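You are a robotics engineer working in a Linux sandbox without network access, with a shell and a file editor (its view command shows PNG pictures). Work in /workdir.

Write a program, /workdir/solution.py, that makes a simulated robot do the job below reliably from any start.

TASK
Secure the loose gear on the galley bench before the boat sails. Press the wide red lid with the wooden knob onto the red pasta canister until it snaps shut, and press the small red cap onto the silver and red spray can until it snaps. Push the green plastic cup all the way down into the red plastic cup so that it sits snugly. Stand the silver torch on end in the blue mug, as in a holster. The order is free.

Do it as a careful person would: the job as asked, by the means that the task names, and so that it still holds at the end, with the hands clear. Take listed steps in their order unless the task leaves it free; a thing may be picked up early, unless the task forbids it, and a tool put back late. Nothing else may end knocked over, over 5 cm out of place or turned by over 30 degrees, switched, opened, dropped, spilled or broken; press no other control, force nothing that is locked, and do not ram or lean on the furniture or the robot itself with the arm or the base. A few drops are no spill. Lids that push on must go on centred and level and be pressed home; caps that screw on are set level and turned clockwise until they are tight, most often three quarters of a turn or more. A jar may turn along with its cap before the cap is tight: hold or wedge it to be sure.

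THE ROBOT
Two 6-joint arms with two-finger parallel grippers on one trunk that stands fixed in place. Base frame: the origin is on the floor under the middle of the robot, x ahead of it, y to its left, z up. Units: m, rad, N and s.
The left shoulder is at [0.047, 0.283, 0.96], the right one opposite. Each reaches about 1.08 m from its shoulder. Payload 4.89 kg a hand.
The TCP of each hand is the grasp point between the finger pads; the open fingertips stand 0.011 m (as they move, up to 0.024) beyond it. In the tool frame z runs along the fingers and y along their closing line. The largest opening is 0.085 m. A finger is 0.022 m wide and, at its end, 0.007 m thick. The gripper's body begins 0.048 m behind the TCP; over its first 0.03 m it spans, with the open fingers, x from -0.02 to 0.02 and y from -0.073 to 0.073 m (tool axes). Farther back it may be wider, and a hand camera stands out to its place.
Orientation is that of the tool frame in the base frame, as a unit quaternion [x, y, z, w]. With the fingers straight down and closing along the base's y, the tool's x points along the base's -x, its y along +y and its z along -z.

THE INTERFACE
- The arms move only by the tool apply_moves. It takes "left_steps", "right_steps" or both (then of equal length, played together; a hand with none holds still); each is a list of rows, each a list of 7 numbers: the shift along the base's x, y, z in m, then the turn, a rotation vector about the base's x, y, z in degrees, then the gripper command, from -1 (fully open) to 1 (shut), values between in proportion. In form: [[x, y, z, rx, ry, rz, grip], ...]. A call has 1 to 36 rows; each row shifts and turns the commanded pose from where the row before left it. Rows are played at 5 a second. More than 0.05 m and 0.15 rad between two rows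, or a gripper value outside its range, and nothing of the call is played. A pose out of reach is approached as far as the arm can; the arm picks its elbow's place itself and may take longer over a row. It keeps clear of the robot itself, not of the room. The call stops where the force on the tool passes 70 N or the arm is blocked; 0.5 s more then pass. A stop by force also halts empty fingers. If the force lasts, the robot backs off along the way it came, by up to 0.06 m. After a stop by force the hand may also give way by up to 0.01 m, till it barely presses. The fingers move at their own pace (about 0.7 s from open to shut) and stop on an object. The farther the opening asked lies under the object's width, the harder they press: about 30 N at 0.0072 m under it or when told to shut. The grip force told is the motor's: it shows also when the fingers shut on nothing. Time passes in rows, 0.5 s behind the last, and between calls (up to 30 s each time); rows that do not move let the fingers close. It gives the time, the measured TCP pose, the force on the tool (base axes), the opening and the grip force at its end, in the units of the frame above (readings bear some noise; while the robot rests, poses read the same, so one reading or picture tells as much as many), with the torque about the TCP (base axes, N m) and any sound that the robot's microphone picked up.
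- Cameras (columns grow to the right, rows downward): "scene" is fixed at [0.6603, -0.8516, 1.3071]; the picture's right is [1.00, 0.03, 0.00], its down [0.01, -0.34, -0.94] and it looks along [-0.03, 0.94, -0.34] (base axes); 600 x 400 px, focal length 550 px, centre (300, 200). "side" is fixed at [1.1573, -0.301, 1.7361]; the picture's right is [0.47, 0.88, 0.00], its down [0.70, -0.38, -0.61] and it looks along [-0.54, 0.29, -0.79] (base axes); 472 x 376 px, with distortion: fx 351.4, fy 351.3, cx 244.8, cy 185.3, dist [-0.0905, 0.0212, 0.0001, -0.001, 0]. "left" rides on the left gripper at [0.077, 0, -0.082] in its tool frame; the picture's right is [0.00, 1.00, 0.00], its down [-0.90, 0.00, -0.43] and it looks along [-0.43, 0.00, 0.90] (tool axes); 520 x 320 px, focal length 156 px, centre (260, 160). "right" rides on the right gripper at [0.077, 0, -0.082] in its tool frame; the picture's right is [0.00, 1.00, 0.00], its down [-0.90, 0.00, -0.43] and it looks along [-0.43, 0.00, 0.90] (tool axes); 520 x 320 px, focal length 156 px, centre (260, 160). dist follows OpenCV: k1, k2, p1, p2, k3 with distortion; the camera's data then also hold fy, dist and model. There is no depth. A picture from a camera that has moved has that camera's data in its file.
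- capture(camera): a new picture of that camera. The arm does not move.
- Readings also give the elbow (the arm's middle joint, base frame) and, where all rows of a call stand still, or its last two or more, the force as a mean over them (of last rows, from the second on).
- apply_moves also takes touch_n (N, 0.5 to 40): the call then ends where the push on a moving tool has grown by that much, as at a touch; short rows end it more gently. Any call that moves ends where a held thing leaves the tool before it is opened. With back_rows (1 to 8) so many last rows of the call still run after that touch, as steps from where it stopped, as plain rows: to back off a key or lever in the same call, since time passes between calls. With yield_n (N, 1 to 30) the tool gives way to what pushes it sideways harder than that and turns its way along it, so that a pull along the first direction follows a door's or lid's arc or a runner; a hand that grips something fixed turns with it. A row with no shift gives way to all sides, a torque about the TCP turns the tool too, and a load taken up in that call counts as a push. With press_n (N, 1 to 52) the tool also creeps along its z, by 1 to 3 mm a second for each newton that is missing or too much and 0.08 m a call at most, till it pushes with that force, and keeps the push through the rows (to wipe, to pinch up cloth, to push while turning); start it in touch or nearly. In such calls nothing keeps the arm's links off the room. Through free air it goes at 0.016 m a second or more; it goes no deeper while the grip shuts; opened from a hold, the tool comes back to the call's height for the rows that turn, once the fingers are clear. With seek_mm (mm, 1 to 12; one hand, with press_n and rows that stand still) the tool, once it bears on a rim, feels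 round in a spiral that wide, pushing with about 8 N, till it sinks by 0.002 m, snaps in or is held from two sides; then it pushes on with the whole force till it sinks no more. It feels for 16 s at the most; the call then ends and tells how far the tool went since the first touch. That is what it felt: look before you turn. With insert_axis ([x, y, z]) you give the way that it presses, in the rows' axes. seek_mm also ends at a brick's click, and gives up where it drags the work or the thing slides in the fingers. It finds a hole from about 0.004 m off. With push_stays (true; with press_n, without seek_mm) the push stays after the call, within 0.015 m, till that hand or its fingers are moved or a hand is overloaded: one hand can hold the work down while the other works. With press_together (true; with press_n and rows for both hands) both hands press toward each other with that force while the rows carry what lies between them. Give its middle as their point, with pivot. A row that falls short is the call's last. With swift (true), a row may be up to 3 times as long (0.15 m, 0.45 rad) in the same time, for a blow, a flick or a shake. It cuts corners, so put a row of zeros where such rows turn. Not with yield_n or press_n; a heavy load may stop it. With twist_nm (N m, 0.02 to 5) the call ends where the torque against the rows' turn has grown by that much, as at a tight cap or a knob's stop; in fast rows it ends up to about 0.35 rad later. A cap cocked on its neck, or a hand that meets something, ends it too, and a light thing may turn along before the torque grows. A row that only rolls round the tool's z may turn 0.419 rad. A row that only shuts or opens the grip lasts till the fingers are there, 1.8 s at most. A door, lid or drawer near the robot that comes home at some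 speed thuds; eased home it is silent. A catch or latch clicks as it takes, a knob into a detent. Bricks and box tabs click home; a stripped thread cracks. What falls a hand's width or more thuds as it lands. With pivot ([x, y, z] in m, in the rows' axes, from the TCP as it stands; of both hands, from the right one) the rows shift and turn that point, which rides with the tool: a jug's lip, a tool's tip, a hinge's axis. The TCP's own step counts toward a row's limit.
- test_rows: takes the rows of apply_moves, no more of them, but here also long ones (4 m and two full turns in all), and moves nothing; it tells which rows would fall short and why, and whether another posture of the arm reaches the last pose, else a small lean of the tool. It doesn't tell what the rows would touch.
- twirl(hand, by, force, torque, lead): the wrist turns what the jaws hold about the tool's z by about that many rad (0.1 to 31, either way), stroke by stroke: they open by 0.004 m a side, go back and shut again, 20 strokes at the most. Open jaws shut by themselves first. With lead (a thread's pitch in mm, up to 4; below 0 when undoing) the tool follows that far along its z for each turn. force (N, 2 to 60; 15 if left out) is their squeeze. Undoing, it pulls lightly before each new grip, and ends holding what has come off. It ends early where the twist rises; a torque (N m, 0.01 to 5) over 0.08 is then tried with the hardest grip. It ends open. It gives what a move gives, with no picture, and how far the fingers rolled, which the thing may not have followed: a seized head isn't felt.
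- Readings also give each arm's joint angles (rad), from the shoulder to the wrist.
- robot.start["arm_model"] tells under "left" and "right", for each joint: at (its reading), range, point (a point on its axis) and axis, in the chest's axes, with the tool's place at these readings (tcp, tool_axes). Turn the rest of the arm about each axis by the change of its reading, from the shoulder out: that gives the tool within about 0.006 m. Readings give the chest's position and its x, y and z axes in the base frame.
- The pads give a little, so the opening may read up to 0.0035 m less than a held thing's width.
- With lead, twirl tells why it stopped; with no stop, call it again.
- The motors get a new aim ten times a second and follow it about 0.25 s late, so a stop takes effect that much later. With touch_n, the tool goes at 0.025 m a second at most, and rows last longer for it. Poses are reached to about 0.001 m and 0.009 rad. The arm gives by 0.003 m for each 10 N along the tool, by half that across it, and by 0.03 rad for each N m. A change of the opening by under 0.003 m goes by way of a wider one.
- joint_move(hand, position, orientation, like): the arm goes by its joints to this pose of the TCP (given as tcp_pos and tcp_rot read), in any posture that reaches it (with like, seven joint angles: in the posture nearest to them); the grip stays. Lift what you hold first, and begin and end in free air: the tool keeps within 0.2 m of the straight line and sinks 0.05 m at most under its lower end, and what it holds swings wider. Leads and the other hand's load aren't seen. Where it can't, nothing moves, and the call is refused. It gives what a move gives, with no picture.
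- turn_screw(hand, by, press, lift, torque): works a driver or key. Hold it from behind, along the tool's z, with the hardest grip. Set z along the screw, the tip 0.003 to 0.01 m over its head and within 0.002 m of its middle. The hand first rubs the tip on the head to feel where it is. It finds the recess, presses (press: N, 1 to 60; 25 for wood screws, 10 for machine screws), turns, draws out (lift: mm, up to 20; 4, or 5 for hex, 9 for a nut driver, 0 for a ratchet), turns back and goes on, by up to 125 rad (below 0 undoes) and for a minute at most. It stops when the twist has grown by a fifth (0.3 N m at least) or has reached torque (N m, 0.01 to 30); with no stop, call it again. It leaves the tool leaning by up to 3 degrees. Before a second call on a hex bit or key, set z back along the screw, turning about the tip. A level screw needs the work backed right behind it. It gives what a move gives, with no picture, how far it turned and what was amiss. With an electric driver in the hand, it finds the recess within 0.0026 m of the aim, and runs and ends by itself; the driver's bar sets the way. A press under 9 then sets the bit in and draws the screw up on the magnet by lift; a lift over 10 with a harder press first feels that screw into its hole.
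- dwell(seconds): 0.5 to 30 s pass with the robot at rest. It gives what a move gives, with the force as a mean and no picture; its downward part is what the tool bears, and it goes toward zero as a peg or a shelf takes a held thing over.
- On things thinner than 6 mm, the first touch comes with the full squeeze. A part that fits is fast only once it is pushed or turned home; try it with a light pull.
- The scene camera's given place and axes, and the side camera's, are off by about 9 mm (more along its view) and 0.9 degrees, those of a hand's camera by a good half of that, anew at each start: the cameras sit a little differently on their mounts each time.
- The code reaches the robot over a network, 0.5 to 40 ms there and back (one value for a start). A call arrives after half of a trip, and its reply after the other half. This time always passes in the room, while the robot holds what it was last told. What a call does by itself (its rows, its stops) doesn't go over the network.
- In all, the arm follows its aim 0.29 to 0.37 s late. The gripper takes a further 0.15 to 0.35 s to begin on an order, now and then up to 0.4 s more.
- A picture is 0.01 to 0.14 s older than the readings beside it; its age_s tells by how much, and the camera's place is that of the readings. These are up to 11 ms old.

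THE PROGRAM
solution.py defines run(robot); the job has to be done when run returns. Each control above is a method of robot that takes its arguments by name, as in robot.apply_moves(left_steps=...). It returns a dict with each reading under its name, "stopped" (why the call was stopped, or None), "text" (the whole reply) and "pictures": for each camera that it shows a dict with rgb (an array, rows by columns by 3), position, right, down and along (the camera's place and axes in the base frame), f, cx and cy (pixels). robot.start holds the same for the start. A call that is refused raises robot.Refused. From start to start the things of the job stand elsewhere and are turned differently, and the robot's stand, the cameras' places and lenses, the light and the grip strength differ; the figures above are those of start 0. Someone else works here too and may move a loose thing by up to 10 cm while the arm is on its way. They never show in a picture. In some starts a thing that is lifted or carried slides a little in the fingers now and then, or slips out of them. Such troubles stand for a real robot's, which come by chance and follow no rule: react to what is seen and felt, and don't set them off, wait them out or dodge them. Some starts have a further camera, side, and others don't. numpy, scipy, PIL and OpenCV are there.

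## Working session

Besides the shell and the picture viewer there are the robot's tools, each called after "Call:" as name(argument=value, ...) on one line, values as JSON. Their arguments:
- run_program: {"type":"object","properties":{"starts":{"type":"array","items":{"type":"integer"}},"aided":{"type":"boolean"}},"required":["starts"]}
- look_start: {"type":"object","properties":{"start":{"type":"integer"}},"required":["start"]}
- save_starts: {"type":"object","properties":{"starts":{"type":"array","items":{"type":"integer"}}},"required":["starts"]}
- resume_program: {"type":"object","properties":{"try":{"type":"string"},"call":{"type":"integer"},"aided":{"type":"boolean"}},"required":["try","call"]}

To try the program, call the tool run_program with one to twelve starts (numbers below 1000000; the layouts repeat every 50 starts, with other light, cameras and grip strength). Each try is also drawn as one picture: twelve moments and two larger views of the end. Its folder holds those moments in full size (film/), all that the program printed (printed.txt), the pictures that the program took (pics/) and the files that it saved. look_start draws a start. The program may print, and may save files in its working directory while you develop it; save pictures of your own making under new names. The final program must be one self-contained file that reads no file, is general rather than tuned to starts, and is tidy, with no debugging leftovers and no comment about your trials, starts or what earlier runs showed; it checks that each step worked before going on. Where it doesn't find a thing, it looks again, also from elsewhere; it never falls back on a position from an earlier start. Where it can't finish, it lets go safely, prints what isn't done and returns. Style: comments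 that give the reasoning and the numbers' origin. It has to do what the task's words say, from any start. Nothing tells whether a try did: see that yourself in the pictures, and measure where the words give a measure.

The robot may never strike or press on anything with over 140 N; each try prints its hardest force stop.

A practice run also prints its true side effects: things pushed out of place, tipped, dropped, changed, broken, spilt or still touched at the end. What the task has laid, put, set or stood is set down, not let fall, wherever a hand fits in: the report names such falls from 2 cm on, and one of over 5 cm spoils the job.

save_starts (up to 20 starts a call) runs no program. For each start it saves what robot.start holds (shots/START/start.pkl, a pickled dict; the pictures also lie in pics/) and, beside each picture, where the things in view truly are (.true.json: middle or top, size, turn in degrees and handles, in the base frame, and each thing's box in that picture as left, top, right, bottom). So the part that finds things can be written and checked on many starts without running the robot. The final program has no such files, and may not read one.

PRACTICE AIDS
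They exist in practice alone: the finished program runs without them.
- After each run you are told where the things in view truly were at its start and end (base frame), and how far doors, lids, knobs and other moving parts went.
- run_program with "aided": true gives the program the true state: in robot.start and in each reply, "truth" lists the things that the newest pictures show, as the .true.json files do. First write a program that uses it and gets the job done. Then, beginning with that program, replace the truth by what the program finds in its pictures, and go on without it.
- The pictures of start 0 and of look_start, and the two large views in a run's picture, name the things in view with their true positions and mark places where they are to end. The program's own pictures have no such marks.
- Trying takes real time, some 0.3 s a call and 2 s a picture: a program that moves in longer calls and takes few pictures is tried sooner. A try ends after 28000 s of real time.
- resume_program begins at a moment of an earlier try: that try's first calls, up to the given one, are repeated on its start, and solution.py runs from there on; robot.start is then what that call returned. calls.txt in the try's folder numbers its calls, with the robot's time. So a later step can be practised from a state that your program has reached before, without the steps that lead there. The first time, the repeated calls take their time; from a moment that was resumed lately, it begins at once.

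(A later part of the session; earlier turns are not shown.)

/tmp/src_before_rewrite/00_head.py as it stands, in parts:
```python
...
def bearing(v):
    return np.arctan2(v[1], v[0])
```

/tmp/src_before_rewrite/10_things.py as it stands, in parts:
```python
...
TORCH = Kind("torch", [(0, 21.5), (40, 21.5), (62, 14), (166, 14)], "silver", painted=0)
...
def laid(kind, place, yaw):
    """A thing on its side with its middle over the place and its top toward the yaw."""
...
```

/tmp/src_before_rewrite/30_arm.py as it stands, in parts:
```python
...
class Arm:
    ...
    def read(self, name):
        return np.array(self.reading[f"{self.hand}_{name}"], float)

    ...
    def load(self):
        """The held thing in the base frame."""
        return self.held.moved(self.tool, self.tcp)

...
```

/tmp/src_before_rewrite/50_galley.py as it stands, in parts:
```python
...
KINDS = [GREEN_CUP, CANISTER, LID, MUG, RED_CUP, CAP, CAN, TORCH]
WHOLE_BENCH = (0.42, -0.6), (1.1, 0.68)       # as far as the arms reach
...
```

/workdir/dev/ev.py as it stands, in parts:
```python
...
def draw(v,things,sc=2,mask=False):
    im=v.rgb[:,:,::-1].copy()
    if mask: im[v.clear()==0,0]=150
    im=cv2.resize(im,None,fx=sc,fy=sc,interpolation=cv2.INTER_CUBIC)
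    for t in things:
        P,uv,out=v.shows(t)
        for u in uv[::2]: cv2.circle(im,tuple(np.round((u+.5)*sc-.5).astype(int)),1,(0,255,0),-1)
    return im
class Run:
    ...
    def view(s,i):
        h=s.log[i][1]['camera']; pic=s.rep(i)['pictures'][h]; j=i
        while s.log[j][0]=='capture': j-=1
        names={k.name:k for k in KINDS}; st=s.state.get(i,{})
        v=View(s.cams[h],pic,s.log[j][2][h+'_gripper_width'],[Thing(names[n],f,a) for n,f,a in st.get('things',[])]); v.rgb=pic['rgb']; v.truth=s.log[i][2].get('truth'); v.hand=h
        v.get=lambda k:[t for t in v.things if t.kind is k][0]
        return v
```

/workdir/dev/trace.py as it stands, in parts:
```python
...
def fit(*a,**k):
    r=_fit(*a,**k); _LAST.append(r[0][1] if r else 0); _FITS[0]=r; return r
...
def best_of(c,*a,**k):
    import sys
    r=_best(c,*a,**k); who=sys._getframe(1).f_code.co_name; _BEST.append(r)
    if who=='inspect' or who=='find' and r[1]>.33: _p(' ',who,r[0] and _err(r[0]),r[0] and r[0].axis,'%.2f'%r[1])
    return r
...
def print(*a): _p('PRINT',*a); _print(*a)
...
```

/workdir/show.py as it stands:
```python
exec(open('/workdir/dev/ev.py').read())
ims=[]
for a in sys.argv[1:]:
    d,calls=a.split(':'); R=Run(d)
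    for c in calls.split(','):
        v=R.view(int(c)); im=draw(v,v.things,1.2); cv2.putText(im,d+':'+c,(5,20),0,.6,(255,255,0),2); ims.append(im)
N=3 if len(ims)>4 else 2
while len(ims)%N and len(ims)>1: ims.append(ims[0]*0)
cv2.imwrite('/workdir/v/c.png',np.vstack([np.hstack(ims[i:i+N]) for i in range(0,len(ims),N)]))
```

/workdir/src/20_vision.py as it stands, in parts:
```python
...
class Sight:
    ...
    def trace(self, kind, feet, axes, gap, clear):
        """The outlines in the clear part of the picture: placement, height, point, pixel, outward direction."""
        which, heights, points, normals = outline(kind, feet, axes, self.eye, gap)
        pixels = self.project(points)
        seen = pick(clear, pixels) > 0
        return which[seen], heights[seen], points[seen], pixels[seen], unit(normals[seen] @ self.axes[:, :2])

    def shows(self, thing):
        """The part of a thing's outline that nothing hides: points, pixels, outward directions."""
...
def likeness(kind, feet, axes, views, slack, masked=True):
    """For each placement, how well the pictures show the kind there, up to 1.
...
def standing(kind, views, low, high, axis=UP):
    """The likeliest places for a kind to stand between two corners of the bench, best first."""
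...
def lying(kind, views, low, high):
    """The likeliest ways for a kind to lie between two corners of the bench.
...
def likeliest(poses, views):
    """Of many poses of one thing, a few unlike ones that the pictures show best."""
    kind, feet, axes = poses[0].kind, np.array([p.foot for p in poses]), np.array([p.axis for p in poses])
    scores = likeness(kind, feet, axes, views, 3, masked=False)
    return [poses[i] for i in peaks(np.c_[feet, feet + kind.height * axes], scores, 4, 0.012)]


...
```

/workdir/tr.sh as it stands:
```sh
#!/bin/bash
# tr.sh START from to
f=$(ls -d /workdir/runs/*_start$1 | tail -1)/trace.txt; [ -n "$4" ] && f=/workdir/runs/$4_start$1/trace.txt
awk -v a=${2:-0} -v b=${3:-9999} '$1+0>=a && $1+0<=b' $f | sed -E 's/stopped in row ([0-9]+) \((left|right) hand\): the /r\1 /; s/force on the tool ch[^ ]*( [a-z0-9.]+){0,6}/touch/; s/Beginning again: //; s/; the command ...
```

```bash
cd /workdir && ./tr.sh 207 77 135 | cut -c1-150; echo; ./tr.sh 212 22 22 | grep torch;  ./tr.sh 212 73 170 | cut -c1-150
```

```text
 77 200.9 inspect cap at [552 178 1013] err [-1.4 -1 -0.1] tilt 1.4/0 [0 0 1] 0.84
 77 200.9 covering 0.96
 77 200.9 inspect True [-0.7 -0.1 -0.1]
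 77 200.9 TAKE torch right [504.8 38.5 887.4] [74.1 -7.5]
 81 217.1 confirm torch at [496 16 879] err [0.4 1.5 -3 ] tilt 93.4/0 n 148 sup 0.74
 83 221.0 confirm torch at [496 15 879] err [0.3 1.5 -3 ] tilt 93.4/0 n 144 sup 0.73
 85 225.0 confirm torch at [496 16 879] err [0.2 1.9 -3 ] tilt 93.4/0 n 136 sup 0.77
 89 231.0 load torch at [497 16 939] err [0.2 2.3 -3.2] tilt 93.6/0 held [106.1 0 17 ] seen [-0.6 0.4 -0.2] 0.55 alt 0.56 [7.4 -0.3 9.7] w 0.0296
 89 231.0 SETDOWN [660 30 879] [0 1 -0.1]
 91 233.8 load torch at [660 31 939] err [-0.4 2.3 -3 ] tilt 93.2/0 held [106.1 0 17 ] seen [0.2 0.1 0.7] 0.57 alt 0.57 [0.2 0.1 0.7] w 0.0296
 93 236.8 load torch at [659 30 905] err [-0.6 2 -3.3] tilt 93.5/0 held [106.1 0 17 ] seen [0.1 0.5 0.4] 0.55 alt 0.55 [0.1 0.5 0.4] w 0.0296
 94 241.8 move right 2.5 z 0.8872 F [-0.8, 0.2, -2.6] w 0.0296 r20 touch
 94 241.8 letgo [659.7 53.7 887.2] [-269.6 -7.4] foot-goal [0.5 -0.8 -0 ] f 23.6
 96 245.4 TAKE torch right [660 59.3 888.6] [90 -30]
 99 249.8 confirm torch at [661 29 879] err [-0.1 2.1 -3 ] tilt 93.4/0 n 146 sup 0.73
101 253.8 confirm torch at [661 30 879] err [-0.3 2.5 -3 ] tilt 93.4/0 n 146 sup 0.69
103 257.7 confirm torch at [660 78 879] err [-1.4 50.9 -3 ] tilt 93.4/0 n 86 sup 0.60
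103 257.7 PRINT the torch needs another grasp.
106 263.1 TAKE torch left [660.6 50.4 888.6] [-87.9 -22.5]
110 276.6 confirm torch at [661 29 879] err [-0.3 2.4 -3 ] tilt 93.4/0 n 148 sup 0.71
110 276.6 PRINT the torch needs another grasp.
113 282.0 TAKE torch right [660.8 58.7 888.6] [89.6 -30 ]
117 295.6 confirm torch at [661 29 879] err [-0.3 2.4 -3 ] tilt 93.4/0 n 146 sup 0.71
119 300.0 confirm torch at [661 29 879] err [-0.3 2.4 -3 ] tilt 93.4/0 n 146 sup 0.71
121 304.4 confirm torch at [660 68 879] err [-1.3 40.9 -3 ] tilt 93.4/0 n 91 sup 0.59
121 304.4 PRINT the torch needs another grasp.
124 310.1 TAKE torch left [660.8 40.4 888.6] [-87.7 -22.5]
128 322.6 confirm torch at [661 30 879] err [-0.5 2.6 -3 ] tilt 93.4/0 n 146 sup 0.71
128 322.6 PRINT the torch needs another grasp.
131 328.0 TAKE torch right [660.7 58.9 888.6] [89.8 -30 ]
135 340.9 confirm torch at [661 30 879] err [-0.4 2.5 -3 ] tilt 93.4/0 n 146 sup 0.71

 22 58.6 find torch at [636 166 879] err [5.6 -0 -3 ] tilt 93.4/0 [-0.2 1 -0.1] 0.45
 22 58.6 find torch at [632 165 879] err [1.8 -1.4 -3 ] tilt 93.4/0 [0.2 -1 -0.1] 0.67
 22 58.6 find torch at [996 -548 879] err [365.6 -714 -3 ] tilt 93.4/0 [1 0.1 -0.1] 0.38
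 73 191.4 inspect cap at [762 211 1014] err [-0.6 0.5 0.8] tilt 1.2/0 [0 0 1] 0.83
 73 191.4 covering 0.96
 73 191.4 inspect True [-0.5 -0.2 0.8]
 73 191.4 TAKE torch left [639.8 133.1 887.2] [-75.8 -45 ]
 76 200.5 confirm torch at [631 164 879] err [0.9 -2.2 -3 ] tilt 93.4/0 n 146 sup 0.86
 78 204.4 PRINT the torch is not where it was.
 87 229.3 find torch at [629 90 879] err [6.9 -0.8 -3 ] tilt 93.4/0 [-0.3 1 -0.1] 0.37
 87 229.3 find torch at [624 91 879] err [1.9 -0.5 -3 ] tilt 93.4/0 [0.3 -1 -0.1] 0.57
 87 229.3 TAKE torch left [631.5 64.1 888.6] [-74 -22.5]
 90 237.3 confirm torch at [623 89 879] err [1.1 -1.6 -3 ] tilt 93.4/0 n 146 sup 0.90
 92 241.4 confirm torch at [623 89 879] err [1 -1.7 -3 ] tilt 93.4/0 n 146 sup 0.86
 94 245.1 confirm torch at [623 89 879] err [1.3 -1.7 -3 ] tilt 93.4/0 n 132 sup 0.78
 97 249.4 load torch at [624 87 941] err [0.7 -3.6 -0.9] tilt 92.1/1 held [98.8 -0.4 46.3] seen [0 0 0] 0.58 alt 0.58 [0 0 0] w 0.0295
 99 256.6 load torch at [501 -29 1090] err [-0.2 1.2 1.9] tilt 2.4/92 held [98.9 -0.3 48.6] seen [0 0 0] 0.64 alt 0.58 [3.3 0.1 -1.1] w 0.0295
 99 256.6 confirm blue mug at [656 -112 899] err [-1 0.1 35 ] tilt 0.0/None n 124 sup 0.58
101 260.1 load torch at [656 -112 1081] err [-0.5 0.8 2.7] tilt 0.2/90 held [98.9 -0.3 48.6] seen [-0.8 0.4 0.3] 0.65 alt 0.65 [-0.8 0.4 0.3] w 0.0295
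101 260.1 confirm blue mug at [656 -112 899] err [-1 0.1 35 ] tilt 0.0/None n 0 sup 0.77
105 270.4 move left 2.5 z 0.9769 F [0.0, -0.2, 0.6] w 0.0295 r7 touch 
105 270.4 letgo [654.4 -105.7 976.9] [-69.7 67.2] foot-goal [0.3 -0.1 2.9] f 42.0
111 283.6 inspect torch at [653 -111 946] err [-0.7 -2.8 -0.1] tilt 0.9/93 [0 0 1] 0.59
111 283.6 covering 1.00
111 283.6 inspect True [-3.2 1.6 -1.1]
111 283.6 TAKE green cup left [904.6 285.9 952 ] [60 30]
114 293.3 confirm green cup at [903 285 910] err [-0.6 0.3 -1 ] tilt 0.0/0 n 160 sup 0.90
116 296.9 confirm green cup at [904 285 910] err [-0.4 0.4 -1 ] tilt 0.0/0 n 162 sup 0.83
118 300.1 confirm green cup at [903 285 910] err [-0.6 0.4 -1 ] tilt 0.0/0 n 137 sup 0.75
121 304.0 load green cup at [904 285 935] err [-0.2 -0.3 -1.5] tilt 0.0/0 held [46.8 0 80.3] seen [-0.6 1 -1.8] 0.64 alt 0.64 [-0.6 1 -1.8] w 0.0735
123 311.1 load green cup at [698 -241 1044] err [-0.6 0.7 -0.9] tilt 0.2/0 held [46.8 0 80.3] seen [-0.4 -0.1 -2.5] 0.62 alt 0.62 [-0.4 -0.1 -2.5] w 0
123 311.1 confirm red cup at [802 -180 910] err [-0.7 0.6 -0 ] tilt 0.0/0 n 164 sup 0.87
125 314.7 load green cup at [802 -180 1036] err [-0.1 0.4 -1.2] tilt 0.3/0 held [46.8 0 80.3] seen [0.2 0.1 -3 ] 0.60 alt 0.60 [0.2 0.1 -3 ] w 0.0735
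125 314.7 PRINT the red cup is not where it was.
132 325.0 find red cup at [802 -180 910] err [-0.5 0.5 0 ] tilt 0.0/0 [0 0 1] 0.67
134 330.0 load green cup at [698 -240 1044] err [-0.7 0.8 -0.8] tilt 0.2/0 held [46.8 0 80.3] seen [-0.4 -0.1 -2.5] 0.62 alt 0.62 [-0.4 -0.1 -2.5] w 0
134 330.0 confirm red cup at [802 -180 910] err [-1 0.6 -0 ] tilt 0.0/0 n 164 sup 0.88
136 333.5 load green cup at [803 -180 1036] err [0.1 0.8 -1.1] tilt 0.2/0 held [46.8 0 80.3] seen [0.2 -0 -2.8] 0.59 alt 0.59 [0.2 -0 -2.8] w 0.0735
136 333.5 confirm red cup at [802 -180 910] err [-0.7 0.7 -0 ] tilt 0.0/0 n 129 sup 0.73
140 342.6 move left 4 z 1.0105 F [-0.1, -0.4, 1.4] w 0.0735 r16 touch
141 347.5 move left 12 z 0.9983 F [-0.5, -0.3, 1.7] w 0.0735 r22 touch
141 347.5 letgo [802.8 -180.7 998.3] [-49.9 30.1] foot-goal [0.6 -0 0.9] f 41.9
147 357.7 inspect green cup at [785 -189 984] err [25.9 -7 27.8] tilt 1.7/1 [-0 -0 1] 0.16
147 357.7 PRINT the green cup is not on the red cup.
155 381.8 find red cup at [759 -184 910] err [-0.4 -1.9 -1 ] tilt 0.0/1 [0 0 1] 0.35
161 398.9 find green cup at [758 -182 956] err [-0.9 -0.3 -0.1] tilt 2.9/1 [0 0 1] 0.58
161 398.9 covering 0.97
162 408.8 cpu 98 rss 251
```

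```bash
cd /workdir && cat > /tmp/cloth.py <<'E'
import pickle,glob,sys
for d in sorted(glob.glob('runs/*_start*')):
    try: L=pickle.load(open(d+'/log.pkl','rb'))
    except Exception: continue
    if isinstance(L,tuple): L=L[0]
    seen=[]
    for i,e in enumerate(L):
        if not isinstance(e,tuple): break
        for t in e[2].get('truth') or []:
            if t['name']=='dish cloth': seen.append((i,t))
    if seen:
        a,b=seen[0],seen[-1]
        print(d[5:],len(L),a[0],a[1].get('centre'),a[1].get('size'),'->',b[0],b[1].get('centre'),b[1].get('size'))
E
python3 /tmp/cloth.py; python3 show.py 033_start200:200,206,208,226 033_start212:145,147
```

```text
010_start3 117 4 [0.94, 0.231, 0.862] None -> 106 [0.94, 0.231, 0.862] None
014_start107 196 2 [0.84, 0.181, 0.862] None -> 194 [0.689, 0.001, 0.872] None
016_start112 202 4 [0.94, 0.232, 0.862] None -> 200 [0.94, 0.232, 0.862] None
016_start120 200 4 [0.89, 0.281, 0.862] None -> 198 [0.89, 0.281, 0.862] None
016_start121 175 2 [0.84, 0.231, 0.862] None -> 160 [0.84, 0.231, 0.862] None
016_start124 380 2 [0.84, 0.181, 0.862] None -> 330 [0.726, -0.024, 0.938] None
016_start135 188 4 [0.94, 0.231, 0.862] None -> 173 [0.94, 0.231, 0.862] None
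016_start144 224 0 [0.89, 0.231, 0.862] None -> 222 [0.709, -0.274, 0.893] None
032_start201 137 4 [0.89, 0.231, 0.862] None -> 133 [0.89, 0.231, 0.862] None
032_start202 127 4 [0.89, 0.231, 0.862] None -> 110 [0.89, 0.231, 0.862] None
032_start203 128 4 [0.94, 0.231, 0.862] None -> 126 [0.94, 0.231, 0.862] None
032_start204 141 2 [0.84, 0.281, 0.862] None -> 139 [0.84, 0.281, 0.862] None
032_start205 135 4 [0.89, 0.181, 0.862] None -> 133 [0.89, 0.181, 0.862] None
032_start206 175 4 [0.89, 0.231, 0.862] None -> 171 [0.89, 0.231, 0.862] None
033_start200 231 4 [0.94, 0.231, 0.862] None -> 229 [0.87, 0.063, 0.902] None
033_start207 288 2 [0.84, 0.181, 0.862] None -> 286 [0.719, 0.114, 0.871] None
033_start208 143 4 [0.89, 0.181, 0.862] None -> 141 [0.89, 0.181, 0.862] None
033_start209 196 4 [0.89, 0.281, 0.862] None -> 194 [0.89, 0.281, 0.862] None
033_start210 140 0 [0.84, 0.181, 0.862] None -> 138 [0.84, 0.181, 0.862] None
033_start211 129 2 [0.84, 0.231, 0.862] None -> 125 [0.84, 0.231, 0.862] None
033_start212 163 4 [0.94, 0.232, 0.862] None -> 161 [0.722, -0.203, 0.894] NoneTraceback (most recent call last):
  File "/workdir/show.py", line 6, in <module>
    v=R.view(int(c)); im=draw(v,v.things,1.2); cv2.putText(im,d+':'+c,(5,20),0,.6,(255,255,0),2); ims.append(im)
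  File "<string>", line 34, in view
KeyError: 'camera'
```

```bash
cd /workdir && ls runs | tail -40 | tr '\n' ' '; for d in runs/02[2-9]_* runs/03[01]_*; do if grep -q "do_pin(" <(sed -n '/^def run(robot)/,$p' $d/solution.py | tail -30); then echo "== $d"; awk '/^def run\(robot\)/{buf=""} {buf=buf"\n"$0} END{print buf}' $d/solution.py | head -24 | cut -c1-220; tail -22 $d/printed.txt | cut -c1-150; fi; done 2>/dev/null | head -170
```

```text
009_start5 010_start3 011_start3 012_start3 014_start107 015_start107 016_start112 016_start120 016_start121 016_start124 016_start135 016_start144 017_start124 018_start124 019_start124 020_start124 021_start124 022_start124 023_start124 024_start124 025_start144 026_start107 027_start144 028_start144 029_start107 030_start144 031_start144 032_start201 032_start202 032_start203 032_start204 032_start205 032_start206 033_start200 033_start207 033_start208 033_start209 033_start210 033_start211 033_start212 == runs/022_start124

def run(robot):
    robot=Shim(robot); L,R=Arm(robot,'left'),Arm(robot,'right'); L.grip=1.0
    p=best_pin(R,L,S124,.1,[260,270])
    do_pin(R,p,S124,25)
    shot(robot,'left','pinned')
    L.send([[0.0,0.0,0.004,0,0,0]]*5)
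    for i in range(22):
        L.send([[0.0,0.0,0.002,0,0,0]]*2+[[0]*6]*3); print(i,L.tcp[2],L.read('wrist_force'),L.read('ft_torque')[:2],L.opening,L.reading['right_wrist_force'],L.reading['stopped'] or '',L.heard)
        if i%4==3: shot(robot,'left','z %d'%(4*i+24))
    shot(robot,'left','up')
    shot(robot,'right','end')
0 0.9758 [ 0.  -0.2 -1.3] [ 0.02 -0.03] 0.0724 [-0.6, 5.7, 11.1]  
1 0.9796 [ 0.2  0.2 -0.2] [ 0.01 -0.01] 0.0724 [-1.8, 5.5, 12.2]  
2 0.984 [ 0.  -0.9 -0.7] [0.   0.01] 0.0724 [-1.0, 5.3, 10.6]  
3 0.9882 [ 0.4 -0.2 -0.4] [ 0.   -0.01] 0.0724 [-0.9, 5.4, 11.7]  
4 0.9923 [-0.3 -0.4 -0.3] [-0.03  0.01] 0.0724 [-1.1, 6.0, 9.6]  
5 0.9963 [-0.7 -0.2 -0.1] [ 0.   -0.03] 0.0724 [-0.9, 5.8, 9.9]  
6 1.0007 [-0.2 -0.5 -0.5] [0.01 0.03] 0.0724 [-1.4, 5.2, 10.0]  
7 1.0041 [ 0.4  0.5 -1.1] [-0.01 -0.03] 0.0724 [-0.8, 5.4, 10.5]  
8 1.0083 [ 0.1 -0.8 -0.7] [0.01 0.02] 0.0724 [-1.0, 6.7, 9.3]  
9 1.0119 [ 1.  -0.3  0. ] [0.   0.01] 0.0724 [0.0, 5.1, 8.9]  
10 1.0159 [ 0.3 -0.2 -0.3] [0.02 0.  ] 0.0724 [-1.3, 6.2, 9.9]  
11 1.0188 [-0.6 -0.1  0.2] [-0.04 -0.04] 0.0724 [-0.9, 5.8, 10.5]  
12 1.0232 [0.  0.  0.1] [0.   0.01] 0.0724 [-0.7, 5.3, 9.8]  
13 1.0275 [ 0.3 -0.2 -1. ] [0.01 0.03] 0.0724 [-1.2, 5.1, 9.5]  
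14 1.0319 [-0.1 -1.4 -0.1] [ 0.01 -0.01] 0.0724 [-1.4, 4.9, 9.1]  
15 1.036 [-0.1  0.  -1.1] [-0.04  0.01] 0.0724 [-1.3, 6.1, 8.5]  
16 1.039 [ 0.2 -0.7 -0.4] [-0.02  0.01] 0.0724 [-0.7, 4.3, 8.9]  
17 1.0434 [ 0.3 -0.5 -0.4] [0.02 0.01] 0.0724 [-1.1, 5.3, 8.2]  
18 1.0479 [-0.2  1.5  0. ] [-0.03  0.03] 0.0724 [-0.4, 5.3, 8.2]  
19 1.051 [-0.9 -0.5 -0.4] [ 0.01 -0.02] 0.0724 [-0.7, 5.1, 8.0]  
20 1.0555 [-0.3 -0.3  0.2] [0.02 0.02] 0.0724 [-1.0, 3.5, 7.8]  
21 1.0595 [ 0.7 -0.7 -0.9] [-0.03 -0.01] 0.0724 [-0.7, 4.5, 8.2]  
== runs/023_start124

def run(robot):
    robot=Shim(robot); L,R=Arm(robot,'left'),Arm(robot,'right'); L.grip=1.0; CL[0]=clutter_of(124); cup=S124[0]
    regrasp(L,cup,80,-15)
    p=best_pin(R,L,S124,.085,[260])
    do_pin(R,p,S124,25)
    shot(robot,'left','pinned')
    P=cup.foot+.085*level(np.radians(260)); ray=unit(level(np.radians(80))+UP)
    L.move(pose_for(L,cup.foot+.02*UP,0,80,-15),pose_for(L,P+.085*ray,-45,80,-15))
    for i in range(24):
        L.send([[*(ray*.0015),0,0,0]]*2+[[0]*6]*3); F=L.read('wrist_force'); print(i,'%.1f'%(F@ray),F,L.read('ft_torque')[:2],L.opening,L.reading['right_wrist_force'],L.reading['stopped'] or '',L.heard)
        if i%4==3: shot(robot,'left','s %d'%(3*i+3))
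    shot(robot,'right','end')
2 -0.4 [ 0.2 -0.4 -0.2] [0.01 0.  ] 0.0733 [0.2, 0.6, 0.8]  
3 0.1 [ 0.6  0.8 -0.8] [0.02 0.  ] 0.0733 [0.4, -0.3, -0.4]  
4 -0.7 [ 0.5 -0.8 -0.3] [0.02 0.05] 0.0733 [0.8, -0.7, 0.9]  
5 -0.6 [ 0.4 -0.7 -0.2] [0.03 0.02] 0.0733 [-0.2, 0.2, 0.1]  
6 0.3 [0.  0.1 0.3] [0.01 0.02] 0.0733 [-0.2, -0.7, 0.2]  
7 -1.0 [ 0.5 -0.4 -1.1] [0.02 0.02] 0.0733 [-0.9, -0.7, -0.4]  
8 0.0 [ 0.2  0.8 -0.8] [ 0.01 -0.02] 0.0733 [-0.2, 0.0, -0.5]  
9 0.0 [ 0.6  0.2 -0.3] [ 0.01 -0.01] 0.0733 [-0.6, 0.0, 0.4]  
10 -0.6 [-0.1  0.2 -1. ] [0.01 0.02] 0.0733 [-0.3, 0.1, 0.3]  
11 0.5 [-0.1  1.1 -0.4] [0.   0.01] 0.0733 [-0.7, 0.4, 0.0]  
12 -0.2 [ 0.1 -0.3  0. ] [ 0.03 -0.02] 0.0733 [-0.4, 0.5, -0.2]  
13 -1.1 [ 0.4 -0.8 -0.8] [ 0.01 -0.02] 0.0733 [-0.2, 1.0, 0.2]  
14 -0.1 [-0.3  0.3 -0.4] [ 0.06 -0.03] 0.0733 [-0.7, 0.4, 0.2]  
15 0.0 [ 0.4  0.6 -0.6] [0.03 0.01] 0.0733 [0.4, 1.0, 0.0]  
16 -0.4 [ 0.4  0.3 -0.9] [ 0.03 -0.02] 0.0733 [0.8, 0.1, 0.4]  
17 -0.6 [-0.6  0.4 -1.2] [ 0.03 -0.01] 0.0733 [0.0, 0.3, -0.3]  
18 -1.0 [ 0.4 -0.4 -1.1] [ 0.   -0.04] 0.0733 [-1.1, 0.4, -0.7]  
19 -0.8 [-0.2 -0.5 -0.6] [0.01 0.01] 0.0733 [-1.1, -0.9, 0.1]  
20 -1.0 [-0.9 -0.2 -1. ] [ 0.02 -0.02] 0.0733 [0.9, 0.5, 0.2]  
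21 -0.4 [ 0.7 -0.5 -0.2] [-0.03  0.01] 0.0733 [0.6, -0.4, 0.7]  
22 -1.1 [ 0.  -0.2 -1.3] [ 0.04 -0.03] 0.0733 [-1.2, 0.3, 0.1] stopped in row 4 (right hand): the arm was blocked (forearm on something outside); the 
23 0.1 [0.  0.2 0. ] [-0.01 -0.02] 0.0733 [0.0, 0.0, 0.1]  
== runs/024_start124

def run(robot):
    robot=Shim(robot); L,R=Arm(robot,'left'),Arm(robot,'right'); L.grip=1.0; CL[0]=clutter_of(124); cup=S124[0]
    regrasp(L,cup,75,-15)
    p=best_pin(R,L,S124,.09,[250])
    do_pin(R,p,S124,25)
    shot(robot,'left','pinned')
    P=cup.foot+.09*level(np.radians(250)); ray=unit(level(np.radians(75))+UP)
    L.move(pose_for(L,cup.foot+.02*UP,0,75,-15),pose_for(L,P+.09*ray,-45,75,-15))
    for i in range(20):
        L.send([[*(ray*.0015),0,0,0]]*2+[[0]*6]*3); F=L.read('wrist_force'); print(i,'%.1f'%(F@ray),F,L.opening,L.reading['right_wrist_force'],L.reading['stopped'] or '',L.heard)
        if i%3==2: shot(robot,'left','s %d'%(3*i+3))
    shot(robot,'right','end')
pin True [0.001 0.001 0.001]
[-3.1 -0.5 21.6] [0. 0. 0.]
0 -13.9 [ -0.6  -9.6 -10.3] 0.073 [-0.9, 5.4, 23.5]  
1 -14.8 [ -0.4  -9.4 -11.8] 0.073 [0.0, 6.3, 23.0]  
2 -15.7 [ -1.2 -10.3 -12. ] 0.073 [0.8, 8.1, 24.0]  
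3 -18.9 [ -1.6 -12.6 -14.2] 0.073 [1.1, 9.9, 24.4]  
4 -20.1 [ -1.9 -12.4 -15.9] 0.073 [2.1, 11.7, 22.6]  
5 -22.7 [ -2.7 -14.2 -17.7] 0.073 [2.5, 13.4, 22.1]  
6 -23.4 [ -4.  -15.4 -17.2] 0.073 [4.2, 12.8, 24.0]  
7 -26.3 [ -4.  -16.8 -19.9] 0.073 [4.0, 16.7, 24.2]  
8 -16.5 [ -2.6 -10.2 -12.8] 0.0727 [1.4, 12.1, 23.1]  
9 -20.8 [ -2.9 -13.5 -15.6] 0.0727 [2.2, 13.0, 23.8]  
10 -20.9 [ -2.9 -13.9 -15.4] 0.0727 [3.2, 12.0, 24.1]  
11 -14.5 [ -2.2 -10.1 -10.2] 0.0727 [1.8, 11.0, 22.2]  
12 -19.3 [ -2.1 -12.7 -14.5] 0.0727 [3.4, 10.5, 23.1]  
13 -22.8 [ -2.5 -15.  -17.1] 0.0727 [3.0, 12.6, 24.1]  
14 -25.5 [ -4.1 -16.2 -19.3] 0.0727 [4.0, 15.3, 23.5]  
15 -27.9 [ -4.7 -18.1 -20.7] 0.0727 [4.0, 16.7, 22.8]  
16 -29.5 [ -5.2 -19.2 -21.8] 0.0727 [3.8, 18.5, 23.1]  
17 -31.0 [ -5.1 -20.  -23.2] 0.0727 [3.9, 19.8, 23.7]  
18 -33.3 [ -6.5 -21.3 -24.9] 0.0727 [5.8, 20.7, 24.8]  
19 -35.1 [ -5.6 -22.8 -26.2] 0.0731 [5.1, 22.5, 25.7]  
== runs/025_start144

def run(robot):
    robot=Shim(robot); L,R=Arm(robot,'left'),Arm(robot,'right'); L.grip=1.0
    n,S=(144,S144) if L.tcp[1]>.2 else (107,S107)
    CL[0]=clutter_of(n); cup=S[0]
    regrasp(L,cup,80,-15)
    p=best_pin(R,L,S,.1,[255])
    do_pin(R,p,S,30)
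    shot(robot,'left','pinned')
    P=cup.foot+.1*level(np.radians(255)); ray=unit(level(np.radians(80))+1.2*UP); tilt=-40
    L.move(pose_for(L,cup.foot+.025*UP,0,80,-15),pose_for(L,P+.09*ray,tilt,80,-15)); out=[]
    for i in range(28):
        L.send([[*(ray*.0015),0,0,0]]*2+[[0]*6]*3); F=L.read('wrist_force'); out.append('%.0f'%-(F@ray))
        if i%4==3: shot(robot,'left','s %d F %s'%(3*i+3,out[-1]),(slice(100,260),slice(155,365)))
        if -F@ray>36 or L.reading['stopped']: break
    print(' '.join(out),L.opening,L.reading['right_wrist_force'],L.reading['stopped'])
Traceback (most recent call last):
  File "solution.py", line 1368, in run
    regrasp(L,cup,80,-15)
    ~~~~~~~^^^^^^^^^^^^^^
  File "solution.py", line 1361, in regrasp
    L.move(raised(g,.06)); L.move(g,guard=4); L.set_opening(0); L.hold(cup); print('grasp',L.opening,L.read('grasp_force'))
                           ~~~~~~^^^^^^^^^^^
  File "solution.py", line 680, in move
    raise Trouble(f"the {self.hand} arm fell short")
<run_path>.Trouble: the left arm fell short
== runs/026_start107

def run(robot):
    robot=Shim(robot); L,R=Arm(robot,'left'),Arm(robot,'right'); L.grip=1.0
    n,S=(144,S144) if L.tcp[1]>.2 else (107,S107)
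    CL[0]=clutter_of(n); cup=S[0]
    regrasp(L,cup,80,-15)
    p=best_pin(R,L,S,.1,[255])
    do_pin(R,p,S,30)
    shot(robot,'left','pinned')
    P=cup.foot+.1*level(np.radians(255)); ray=unit(level(np.radians(80))+1.2*UP); tilt=-40
    L.move(pose_for(L,cup.foot+.025*UP,0,80,-15),pose_for(L,P+.09*ray,tilt,80,-15)); out=[]
    for i in range(28):
        L.send([[*(ray*.0015),0,0,0]]*2+[[0]*6]*3); F=L.read('wrist_force'); out.append('%.0f'%-(F@ray))
        if i%4==3: shot(robot,'left','s %d F %s'%(3*i+3,out[-1]),(slice(100,260),slice(155,365)))
        if -F@ray>36 or L.reading['stopped']: break
    print(' '.join(out),L.opening,L.reading['right_wrist_force'],L.reading['stopped'])
Traceback (most recent call last):
  File "solution.py", line 1368, in run
    regrasp(L,cup,80,-15)
    ~~~~~~~^^^^^^^^^^^^^^
  File "solution.py", line 1361, in regrasp
    L.move(raised(g,.06)); L.move(g,guard=4); L.set_opening(0); L.hold(cup); print('grasp',L.opening,L.read('grasp_force'))
                           ~~~~~~^^^^^^^^^^^
  File "solution.py", line 680, in move
    raise Trouble(f"the {self.hand} arm fell short")
<run_path>.Trouble: the left arm fell short
== runs/027_start144
```

```bash
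cd /workdir && python3 - <<'E'
exec(open('/workdir/dev/ev.py').read())
R=Run('033_start209')
caps=[i for i,e in enumerate(R.log[:23]) if e[0]=='capture']
print(caps)
ims=[]
T=laid(TORCH,np.array([.61,.311]),np.radians(12+180))
for c in caps[:5]:
    v=R.view(c); im=draw(v,[T],1.2); ims.append(im)
R2=Run('033_start207'); v=R2.view(103); ims.append(draw(v,v.things,1.2))
cv2.imwrite('v/c.png',np.vstack([np.hstack(ims[i:i+2]) for i in range(0,6,2)]))
E
```

```text
[3, 5, 7, 9, 11, 14, 16, 18, 20, 22]
```

View /workdir/v/c.png

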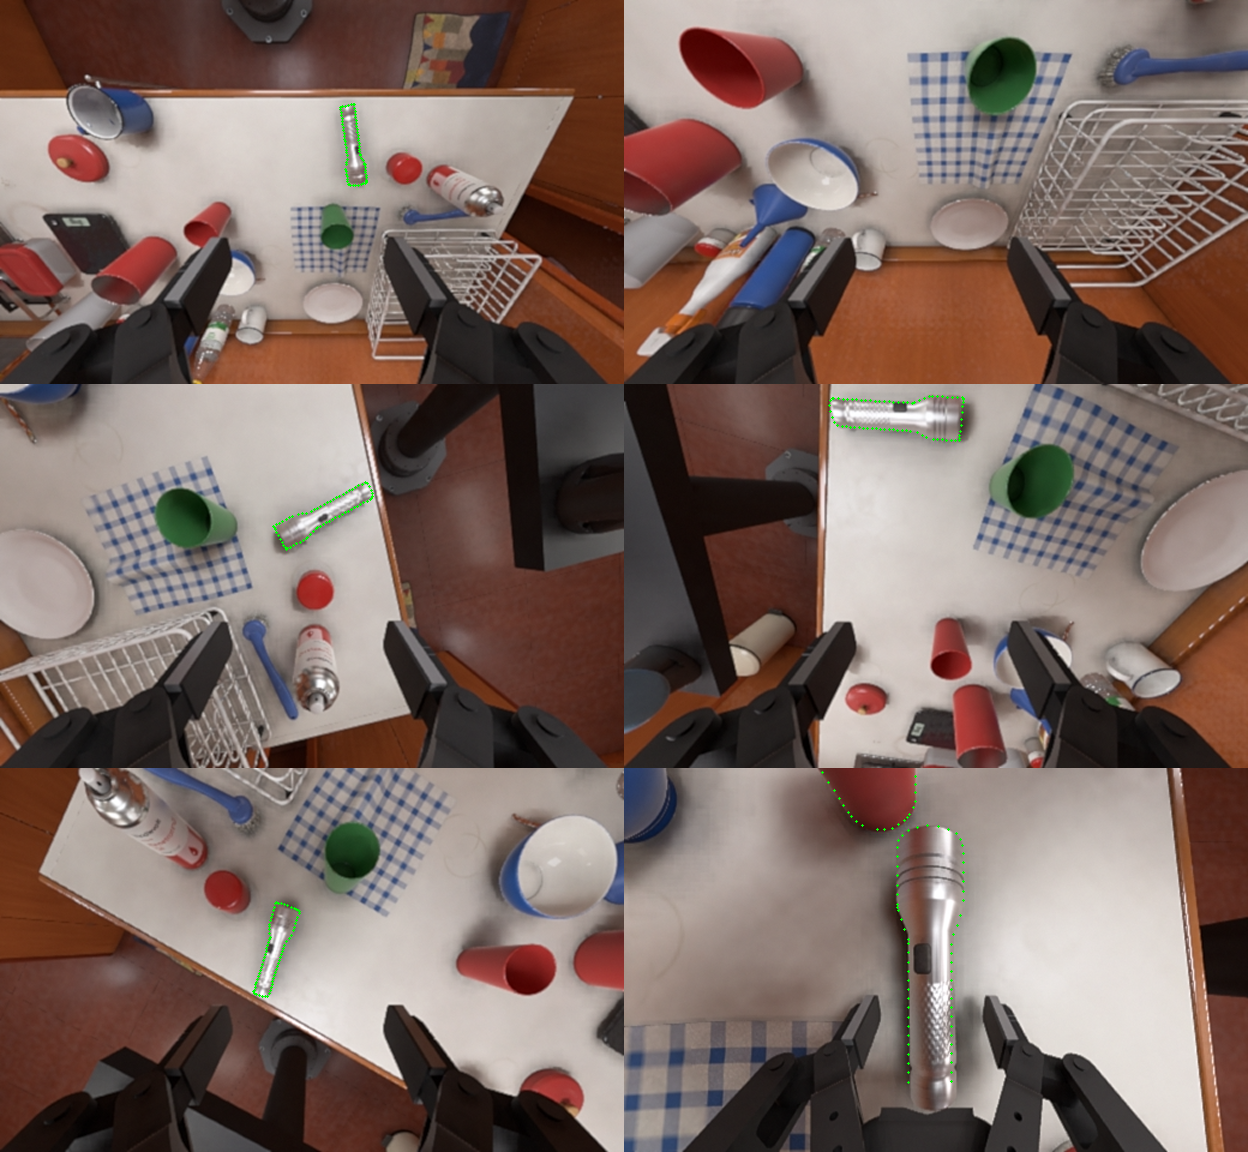

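```bash
cd /workdir && cat > /tmp/d1.py <<'E'
exec(open('/workdir/dev/ev.py').read())
R=Run('033_start209')
caps=[i for i,e in enumerate(R.log[:23]) if e[0]=='capture']
views=[R.view(c) for c in caps]
th=[t for t in R.view(82).things if t.kind not in (TORCH,)]
names={k.name:k for k in KINDS}
first=min(i for i in R.state if i>22)
th=[t for t in R.view(first).things if t.kind is not TORCH]
for v in views: v.things=th
T=laid(TORCH,np.array([.61,.311]),np.radians(12+180))
print('true',best_of([T],views)[1])
for c in lying(TORCH,views,*WHOLE_BENCH):
    t,s=best_of([c],views); print(c.middle,np.degrees(bearing(c.axis)).round(),'->',t and t.middle,t and np.degrees(bearing(t.axis)).round(),round(s,2))
R2=Run('033_start207'); v=R2.view(103); t=v.get(TORCH)
print(best_of([t],[v]))
poses = [laid(TORCH, t.middle + shift * t.axis, bearing(t.axis) + flip) for shift, flip in product(np.arange(-0.06, 0.061, 0.005), (0, np.pi))]
for p in [t]+likeliest(poses,[v]):
    (q,sup),=fit([p],[v]); print(p.middle,p.axis,q.middle,'sup',sup,'like',likeness(TORCH,q.foot[None],q.axis[None],[v],2,masked=False),len(v.shows(q)[0]))
E
python3 /tmp/d1.py
```

```text
true 0.5941264251170835
[0.624 0.316 0.879] 23.0 -> [0.6243 0.315  0.879 ] 23.0 0.32
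[0.624 0.316 0.879] -158.0 -> [0.6219 0.3156 0.879 ] -162.0 0.36
[ 0.596 -0.2    0.879] 90.0 -> [ 0.5954 -0.2011  0.879 ] 90.0 0.14
[ 0.596 -0.2    0.879] -90.0 -> [ 0.5946 -0.2014  0.879 ] -88.0 0.16
[ 0.792 -0.404  0.879] 90.0 -> [ 0.7943 -0.3984  0.879 ] 89.0 0.32
[ 0.792 -0.404  0.879] -90.0 -> [ 0.7973 -0.3976  0.879 ] -93.0 0.39
(Thing(kind=<__main__.Kind object at 0x7fa77b11d590>, foot=array([ 0.6606, -0.0534,  0.884 ]), axis=array([-0.0011,  0.9982, -0.0599])), np.float64(0.5263213749392096))
[0.6607 0.0295 0.879 ] [ 0.0085  0.9982 -0.0599] [0.6605 0.0295 0.879 ] sup 0.7052722654296395 like [0.3928] 126
[0.6609 0.0495 0.879 ] [-0.0085 -0.9982 -0.0599] [0.6607 0.0508 0.879 ] sup 0.693773226244622 like [0.4125] 103
[0.661  0.0645 0.879 ] [-0.0085 -0.9982 -0.0599] [0.66   0.0656 0.879 ] sup 0.7025829154911113 like [0.3935] 93
[0.6607 0.0295 0.879 ] [ 0.0085  0.9982 -0.0599] [0.6605 0.0295 0.879 ] sup 0.7052722654296395 like [0.3928] 126
[0.6612 0.0844 0.879 ] [-0.0085 -0.9982 -0.0599] [0.6594 0.0825 0.879 ] sup 0.7914336850754834 like [0.4002] 82
```

```bash
cd /workdir && cat > /tmp/d2.py <<'E'
exec(open('/workdir/dev/ev.py').read())
R=Run('033_start209')
vs={c:R.view(c) for c in (82,84,92,94,102,113,115,125,136,146)}
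t=vs[82].get(TORCH)
for c,v in vs.items(): print(c,round(best_of([v.get(TORCH)],[v])[1],2),end='; ')
print()
for cs in ((82,92,113),(84,94,115),(125,136,146)):
    V=[vs[c] for c in cs]
    print(cs,[round(best_of([x],V)[1],2) for x in standing(TORCH,V,t.foot[:2]-.1,t.foot[:2]+.1)],[round(best_of([x],V)[1],2) for x in lying(TORCH,V,t.foot[:2]-.1,t.foot[:2]+.1)])
import re
for d in sorted(glob.glob('/workdir/runs/03[23]_*')):
    R=Run(d.split('/')[-1]); out=[]
    L=open(d+'/trace.txt').read().split('\n')
    for i,l in enumerate(L):
        if 'TAKE' in l and 'confirm' in L[i+1]:
            c=int(L[i+1].split()[0]); v=R.view(c); k=[k for k in KINDS if 'TAKE '+k.name+' ' in l][0]
            out.append('%s %.2f'%(k.name.split()[-1],best_of([v.get(k)],[v])[1]))
    print(d[-3:],*out)
E
python3 /tmp/d2.py; grep -h " find " runs/03[23]_*/trace.txt | awk '$1<=23' | python3 -c "
import sys,re,collections
T=collections.defaultdict(list);F=collections.defaultdict(list)
for l in sys.stdin:
    m=re.search(r'find (.*?) at .*?(err \[(.*?)\].*)?(\d\.\d\d)$',l.strip())
    if not m or not m.group(3): continue
    e=[float(x) for x in m.group(3).split()]
    (T if abs(e[0])+abs(e[1])<25 else F)[m.group(1)].append(float(m.group(4)))
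for k in T: print(k,sorted(T[k]),'FALSE',sorted(F[k]))
"
```

```text
82 0.17; 84 0.15; 92 0.0; 94 0.0; 102 0.16; 113 0.25; 115 0.31; 125 0.2; 136 0.04; 146 0.18; 
(82, 92, 113) [np.float64(0.31), np.float64(0.31), np.float64(0.26), np.float64(0.29)] [0.0, 0.0, np.float64(0.38), np.float64(0.38), 0.0, 0.0]
(84, 94, 115) [np.float64(0.28), np.float64(0.38), np.float64(0.31), np.float64(0.29)] [np.float64(0.42), np.float64(0.43), np.float64(0.5), np.float64(0.42), 0.0, 0.0]
(125, 136, 146) [np.float64(0.4), np.float64(0.31), np.float64(0.32), np.float64(0.28)] [0.0, 0.0, 0.0, 0.0, np.float64(0.08), np.float64(0.15)]
201 lid 0.84 cap 0.74 torch 0.51 cup 0.69
202 lid 0.80 cap 0.76 torch 0.67 cup 0.68
203 lid 0.84 cap 0.73 torch 0.47 cup 0.66
204 lid 0.85 cap 0.80 torch 0.55 cup 0.71
205 lid 0.85 cap 0.80 torch 0.53 cup 0.63
206 lid 0.83 cap 0.81 cap 0.81 torch 0.59 torch 0.58 cup 0.66
200 lid 0.85 cap 0.70 torch 0.36 cup 0.66
207 lid 0.84 cap 0.81 torch 0.59 torch 0.58 torch 0.31 torch 0.62 torch 0.38 torch 0.60 cup 0.67 cup 0.59
208 lid 0.84 cap 0.75 torch 0.48 cup 0.70
209 lid 0.84 cap 0.80 torch 0.17 torch 0.00 torch 0.16 torch 0.25 torch 0.20 torch 0.04 torch 0.18 torch 0.17 cup 0.64
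210 lid 0.85 cap 0.74 torch 0.54 cup 0.59
211 lid 0.84 cap 0.81 torch 0.64 cup 0.67
212 lid 0.81 cap 0.81 torch 0.65 torch 0.68 cup 0.64
green cup [0.7, 0.71, 0.71, 0.72, 0.72, 0.73, 0.73, 0.74, 0.74, 0.75, 0.76, 0.76, 0.78] FALSE []
pasta canister [0.72, 0.72, 0.73, 0.76, 0.77, 0.77, 0.8, 0.81, 0.81, 0.82, 0.82, 0.84, 0.84] FALSE [0.33, 0.34, 0.35, 0.35, 0.35, 0.35, 0.38, 0.39, 0.4, 0.42, 0.43]
canister lid [0.87, 0.87, 0.87, 0.88, 0.88, 0.88, 0.88, 0.88, 0.89, 0.89, 0.89, 0.89, 0.89] FALSE []
blue mug [0.47, 0.49, 0.51, 0.51, 0.53, 0.57, 0.6, 0.6, 0.61, 0.62, 0.62, 0.65, 0.66] FALSE []
red cup [0.7, 0.7, 0.73, 0.73, 0.74, 0.75, 0.75, 0.75, 0.75, 0.75, 0.76, 0.78, 0.8] FALSE [0.35, 0.36, 0.37, 0.38, 0.38, 0.38, 0.38, 0.39, 0.39]
spray can [0.57, 0.59, 0.6, 0.61, 0.62, 0.63, 0.65, 0.65, 0.66, 0.67, 0.67, 0.67, 0.68] FALSE [0.33, 0.33, 0.35, 0.35, 0.35, 0.36, 0.38, 0.39, 0.39, 0.39, 0.39, 0.4, 0.4, 0.4, 0.41, 0.42, 0.42, 0.42, 0.42, 0.45, 0.46]
torch [0.36, 0.4, 0.43, 0.43, 0.45, 0.45, 0.45, 0.45, 0.48, 0.48, 0.49, 0.5, 0.52, 0.54, 0.58, 0.59, 0.62, 0.62, 0.63, 0.64, 0.64, 0.67, 0.68, 0.71] FALSE [0.33, 0.34, 0.34, 0.35, 0.38, 0.39, 0.4, 0.4, 0.4, 0.4, 0.44]
spray can cap [0.85] FALSE []
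```

```bash
cd /workdir && ls dev /tmp/*.py; ls runs | head -60 | tr '\n' ' '; cat dev/vis0.py | head -40; cat dev/sub.py
```

```text
/tmp/c2.py
/tmp/cloth.py
/tmp/d1.py
/tmp/d2.py
/tmp/fit.py
/tmp/mkclutter.py
/tmp/p1.py
/tmp/p2.py
/tmp/p3.py
/tmp/prof.py
/tmp/rel.py
/tmp/s1.py
/tmp/t.py
/tmp/t1.py
/tmp/t2.py
/tmp/t3.py
/tmp/t4.py
/tmp/t5.py
/tmp/v1.py
/tmp/v2.py

dev:
base.py
clutter.pkl
collect.py
ev.py
kin.py
layouts.py
m0.pkl
shim.py
sub.py
trace.py
vis0.py
004_start3 005_start3 006_start3 007_start3 008_start4 009_start10 009_start18 009_start35 009_start5 010_start3 011_start3 012_start3 014_start107 015_start107 016_start112 016_start120 016_start121 016_start124 016_start135 016_start144 017_start124 018_start124 019_start124 020_start124 021_start124 022_start124 023_start124 024_start124 025_start144 026_start107 027_start144 028_start144 029_start107 030_start144 031_start144 032_start201 032_start202 032_start203 032_start204 032_start205 032_start206 033_start200 033_start207 033_start208 033_start209 033_start210 033_start211 033_start212 import numpy as np, cv2, pickle, glob
from scipy import ndimage, optimize
from scipy.spatial.transform import Rotation
np.set_printoptions(precision=4,suppress=True,linewidth=200)
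BENCH=0.86; UP=np.array([0,0,1.])
def unit(v): return v/np.maximum(np.linalg.norm(v,axis=-1,keepdims=True),1e-9)
PROF=dict(
 canister=[(0,.053),(.135,.053)],
 lid=[(0,.056),(.015,.056),(.020,.051)],
 cap=[(0,.033),(.042,.0325),(.046,.029)],
 can=[(0,.033),(.133,.033)],
 red=[(0,.027),(.1,.0365)],green=[(0,.027),(.1,.0365)],
 mug=[(0,.038),(.006,.041),(.08,.043)],
 torch=[(0,.022),(.033,.022),(.055,.015),(.167,.015)])
def contour(prof,base,axis,eye,nphi=48,gap=0.004):
    prof=np.array(prof,float); z,r=prof.T
    d=eye-base; h=d@axis; e1=d-h*axis; D=np.linalg.norm(e1); e1/=D; e2=np.cross(axis,e1)
    n=np.vstack([[-1,0],unit(np.c_[-np.diff(r),np.diff(z)]),[1,0]])  # (nz,nr)
    P=[];T=[];I=[]
    phi=(np.arange(nphi)+.5)*2*np.pi/nphi
    for i in range(len(z)):
        f=[n[k,1]*(D*np.cos(phi)-r[i])+n[k,0]*(h-z[i]) for k in(i,i+1)]
        for p in phi[f[0]*f[1]<0]:
            P.append((i,0,p)); T.append(-np.sin(p)*e1+np.cos(p)*e2)
    for i in range(len(z)-1):
        nz,nr=n[i+1]; c=(r[i]-nz*(h-z[i])/nr)/D
        if abs(c)>=1: continue
        m=int(np.ceil((z[i+1]-z[i])/gap))
        for t in (np.arange(m)+.5)/m:
            for p in(np.arccos(c),-np.arccos(c)):
                P.append((i,t,p)); T.append((z[i+1]-z[i])*axis+(r[i+1]-r[i])*(np.cos(p)*e1+np.sin(p)*e2))
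    P=np.array(P); s=P[:,0]+P[:,1]; dirs=np.cos(P[:,2:])*e1+np.sin(P[:,2:])*e2
    return s,dirs,np.array(T)
def pts(prof,base,axis,s,dirs):
    prof=np.asarray(prof); k=np.arange(len(prof))
    return base+np.interp(s,k,prof[:,0])[:,None]*axis+np.interp(s,k,prof[:,1])[:,None]*dirs
class View:
    def __init__(s,e):
        p=e['pic']; s.hand=e['cam']; s.tag=e['tag']; s.rgb=p['rgb']; s.c=np.array(p['position']); s.A=np.array([p['right'],p['down'],p['along']]).T
        s.f=p['f']; s.o=np.array([p['cx'],p['cy']])-0.5; s.read=e['read']; s.truth=things(e['truth'])
def sub(f,a,b):
    import glob
    f=glob.glob('/workdir/src/%s*'%f)[0] if f[0].isdigit() else '/workdir/'+f
    s=open(f).read(); assert s.count(a)==1,(f,a,s.count(a)); open(f,'w').write(s.replace(a,b))
```

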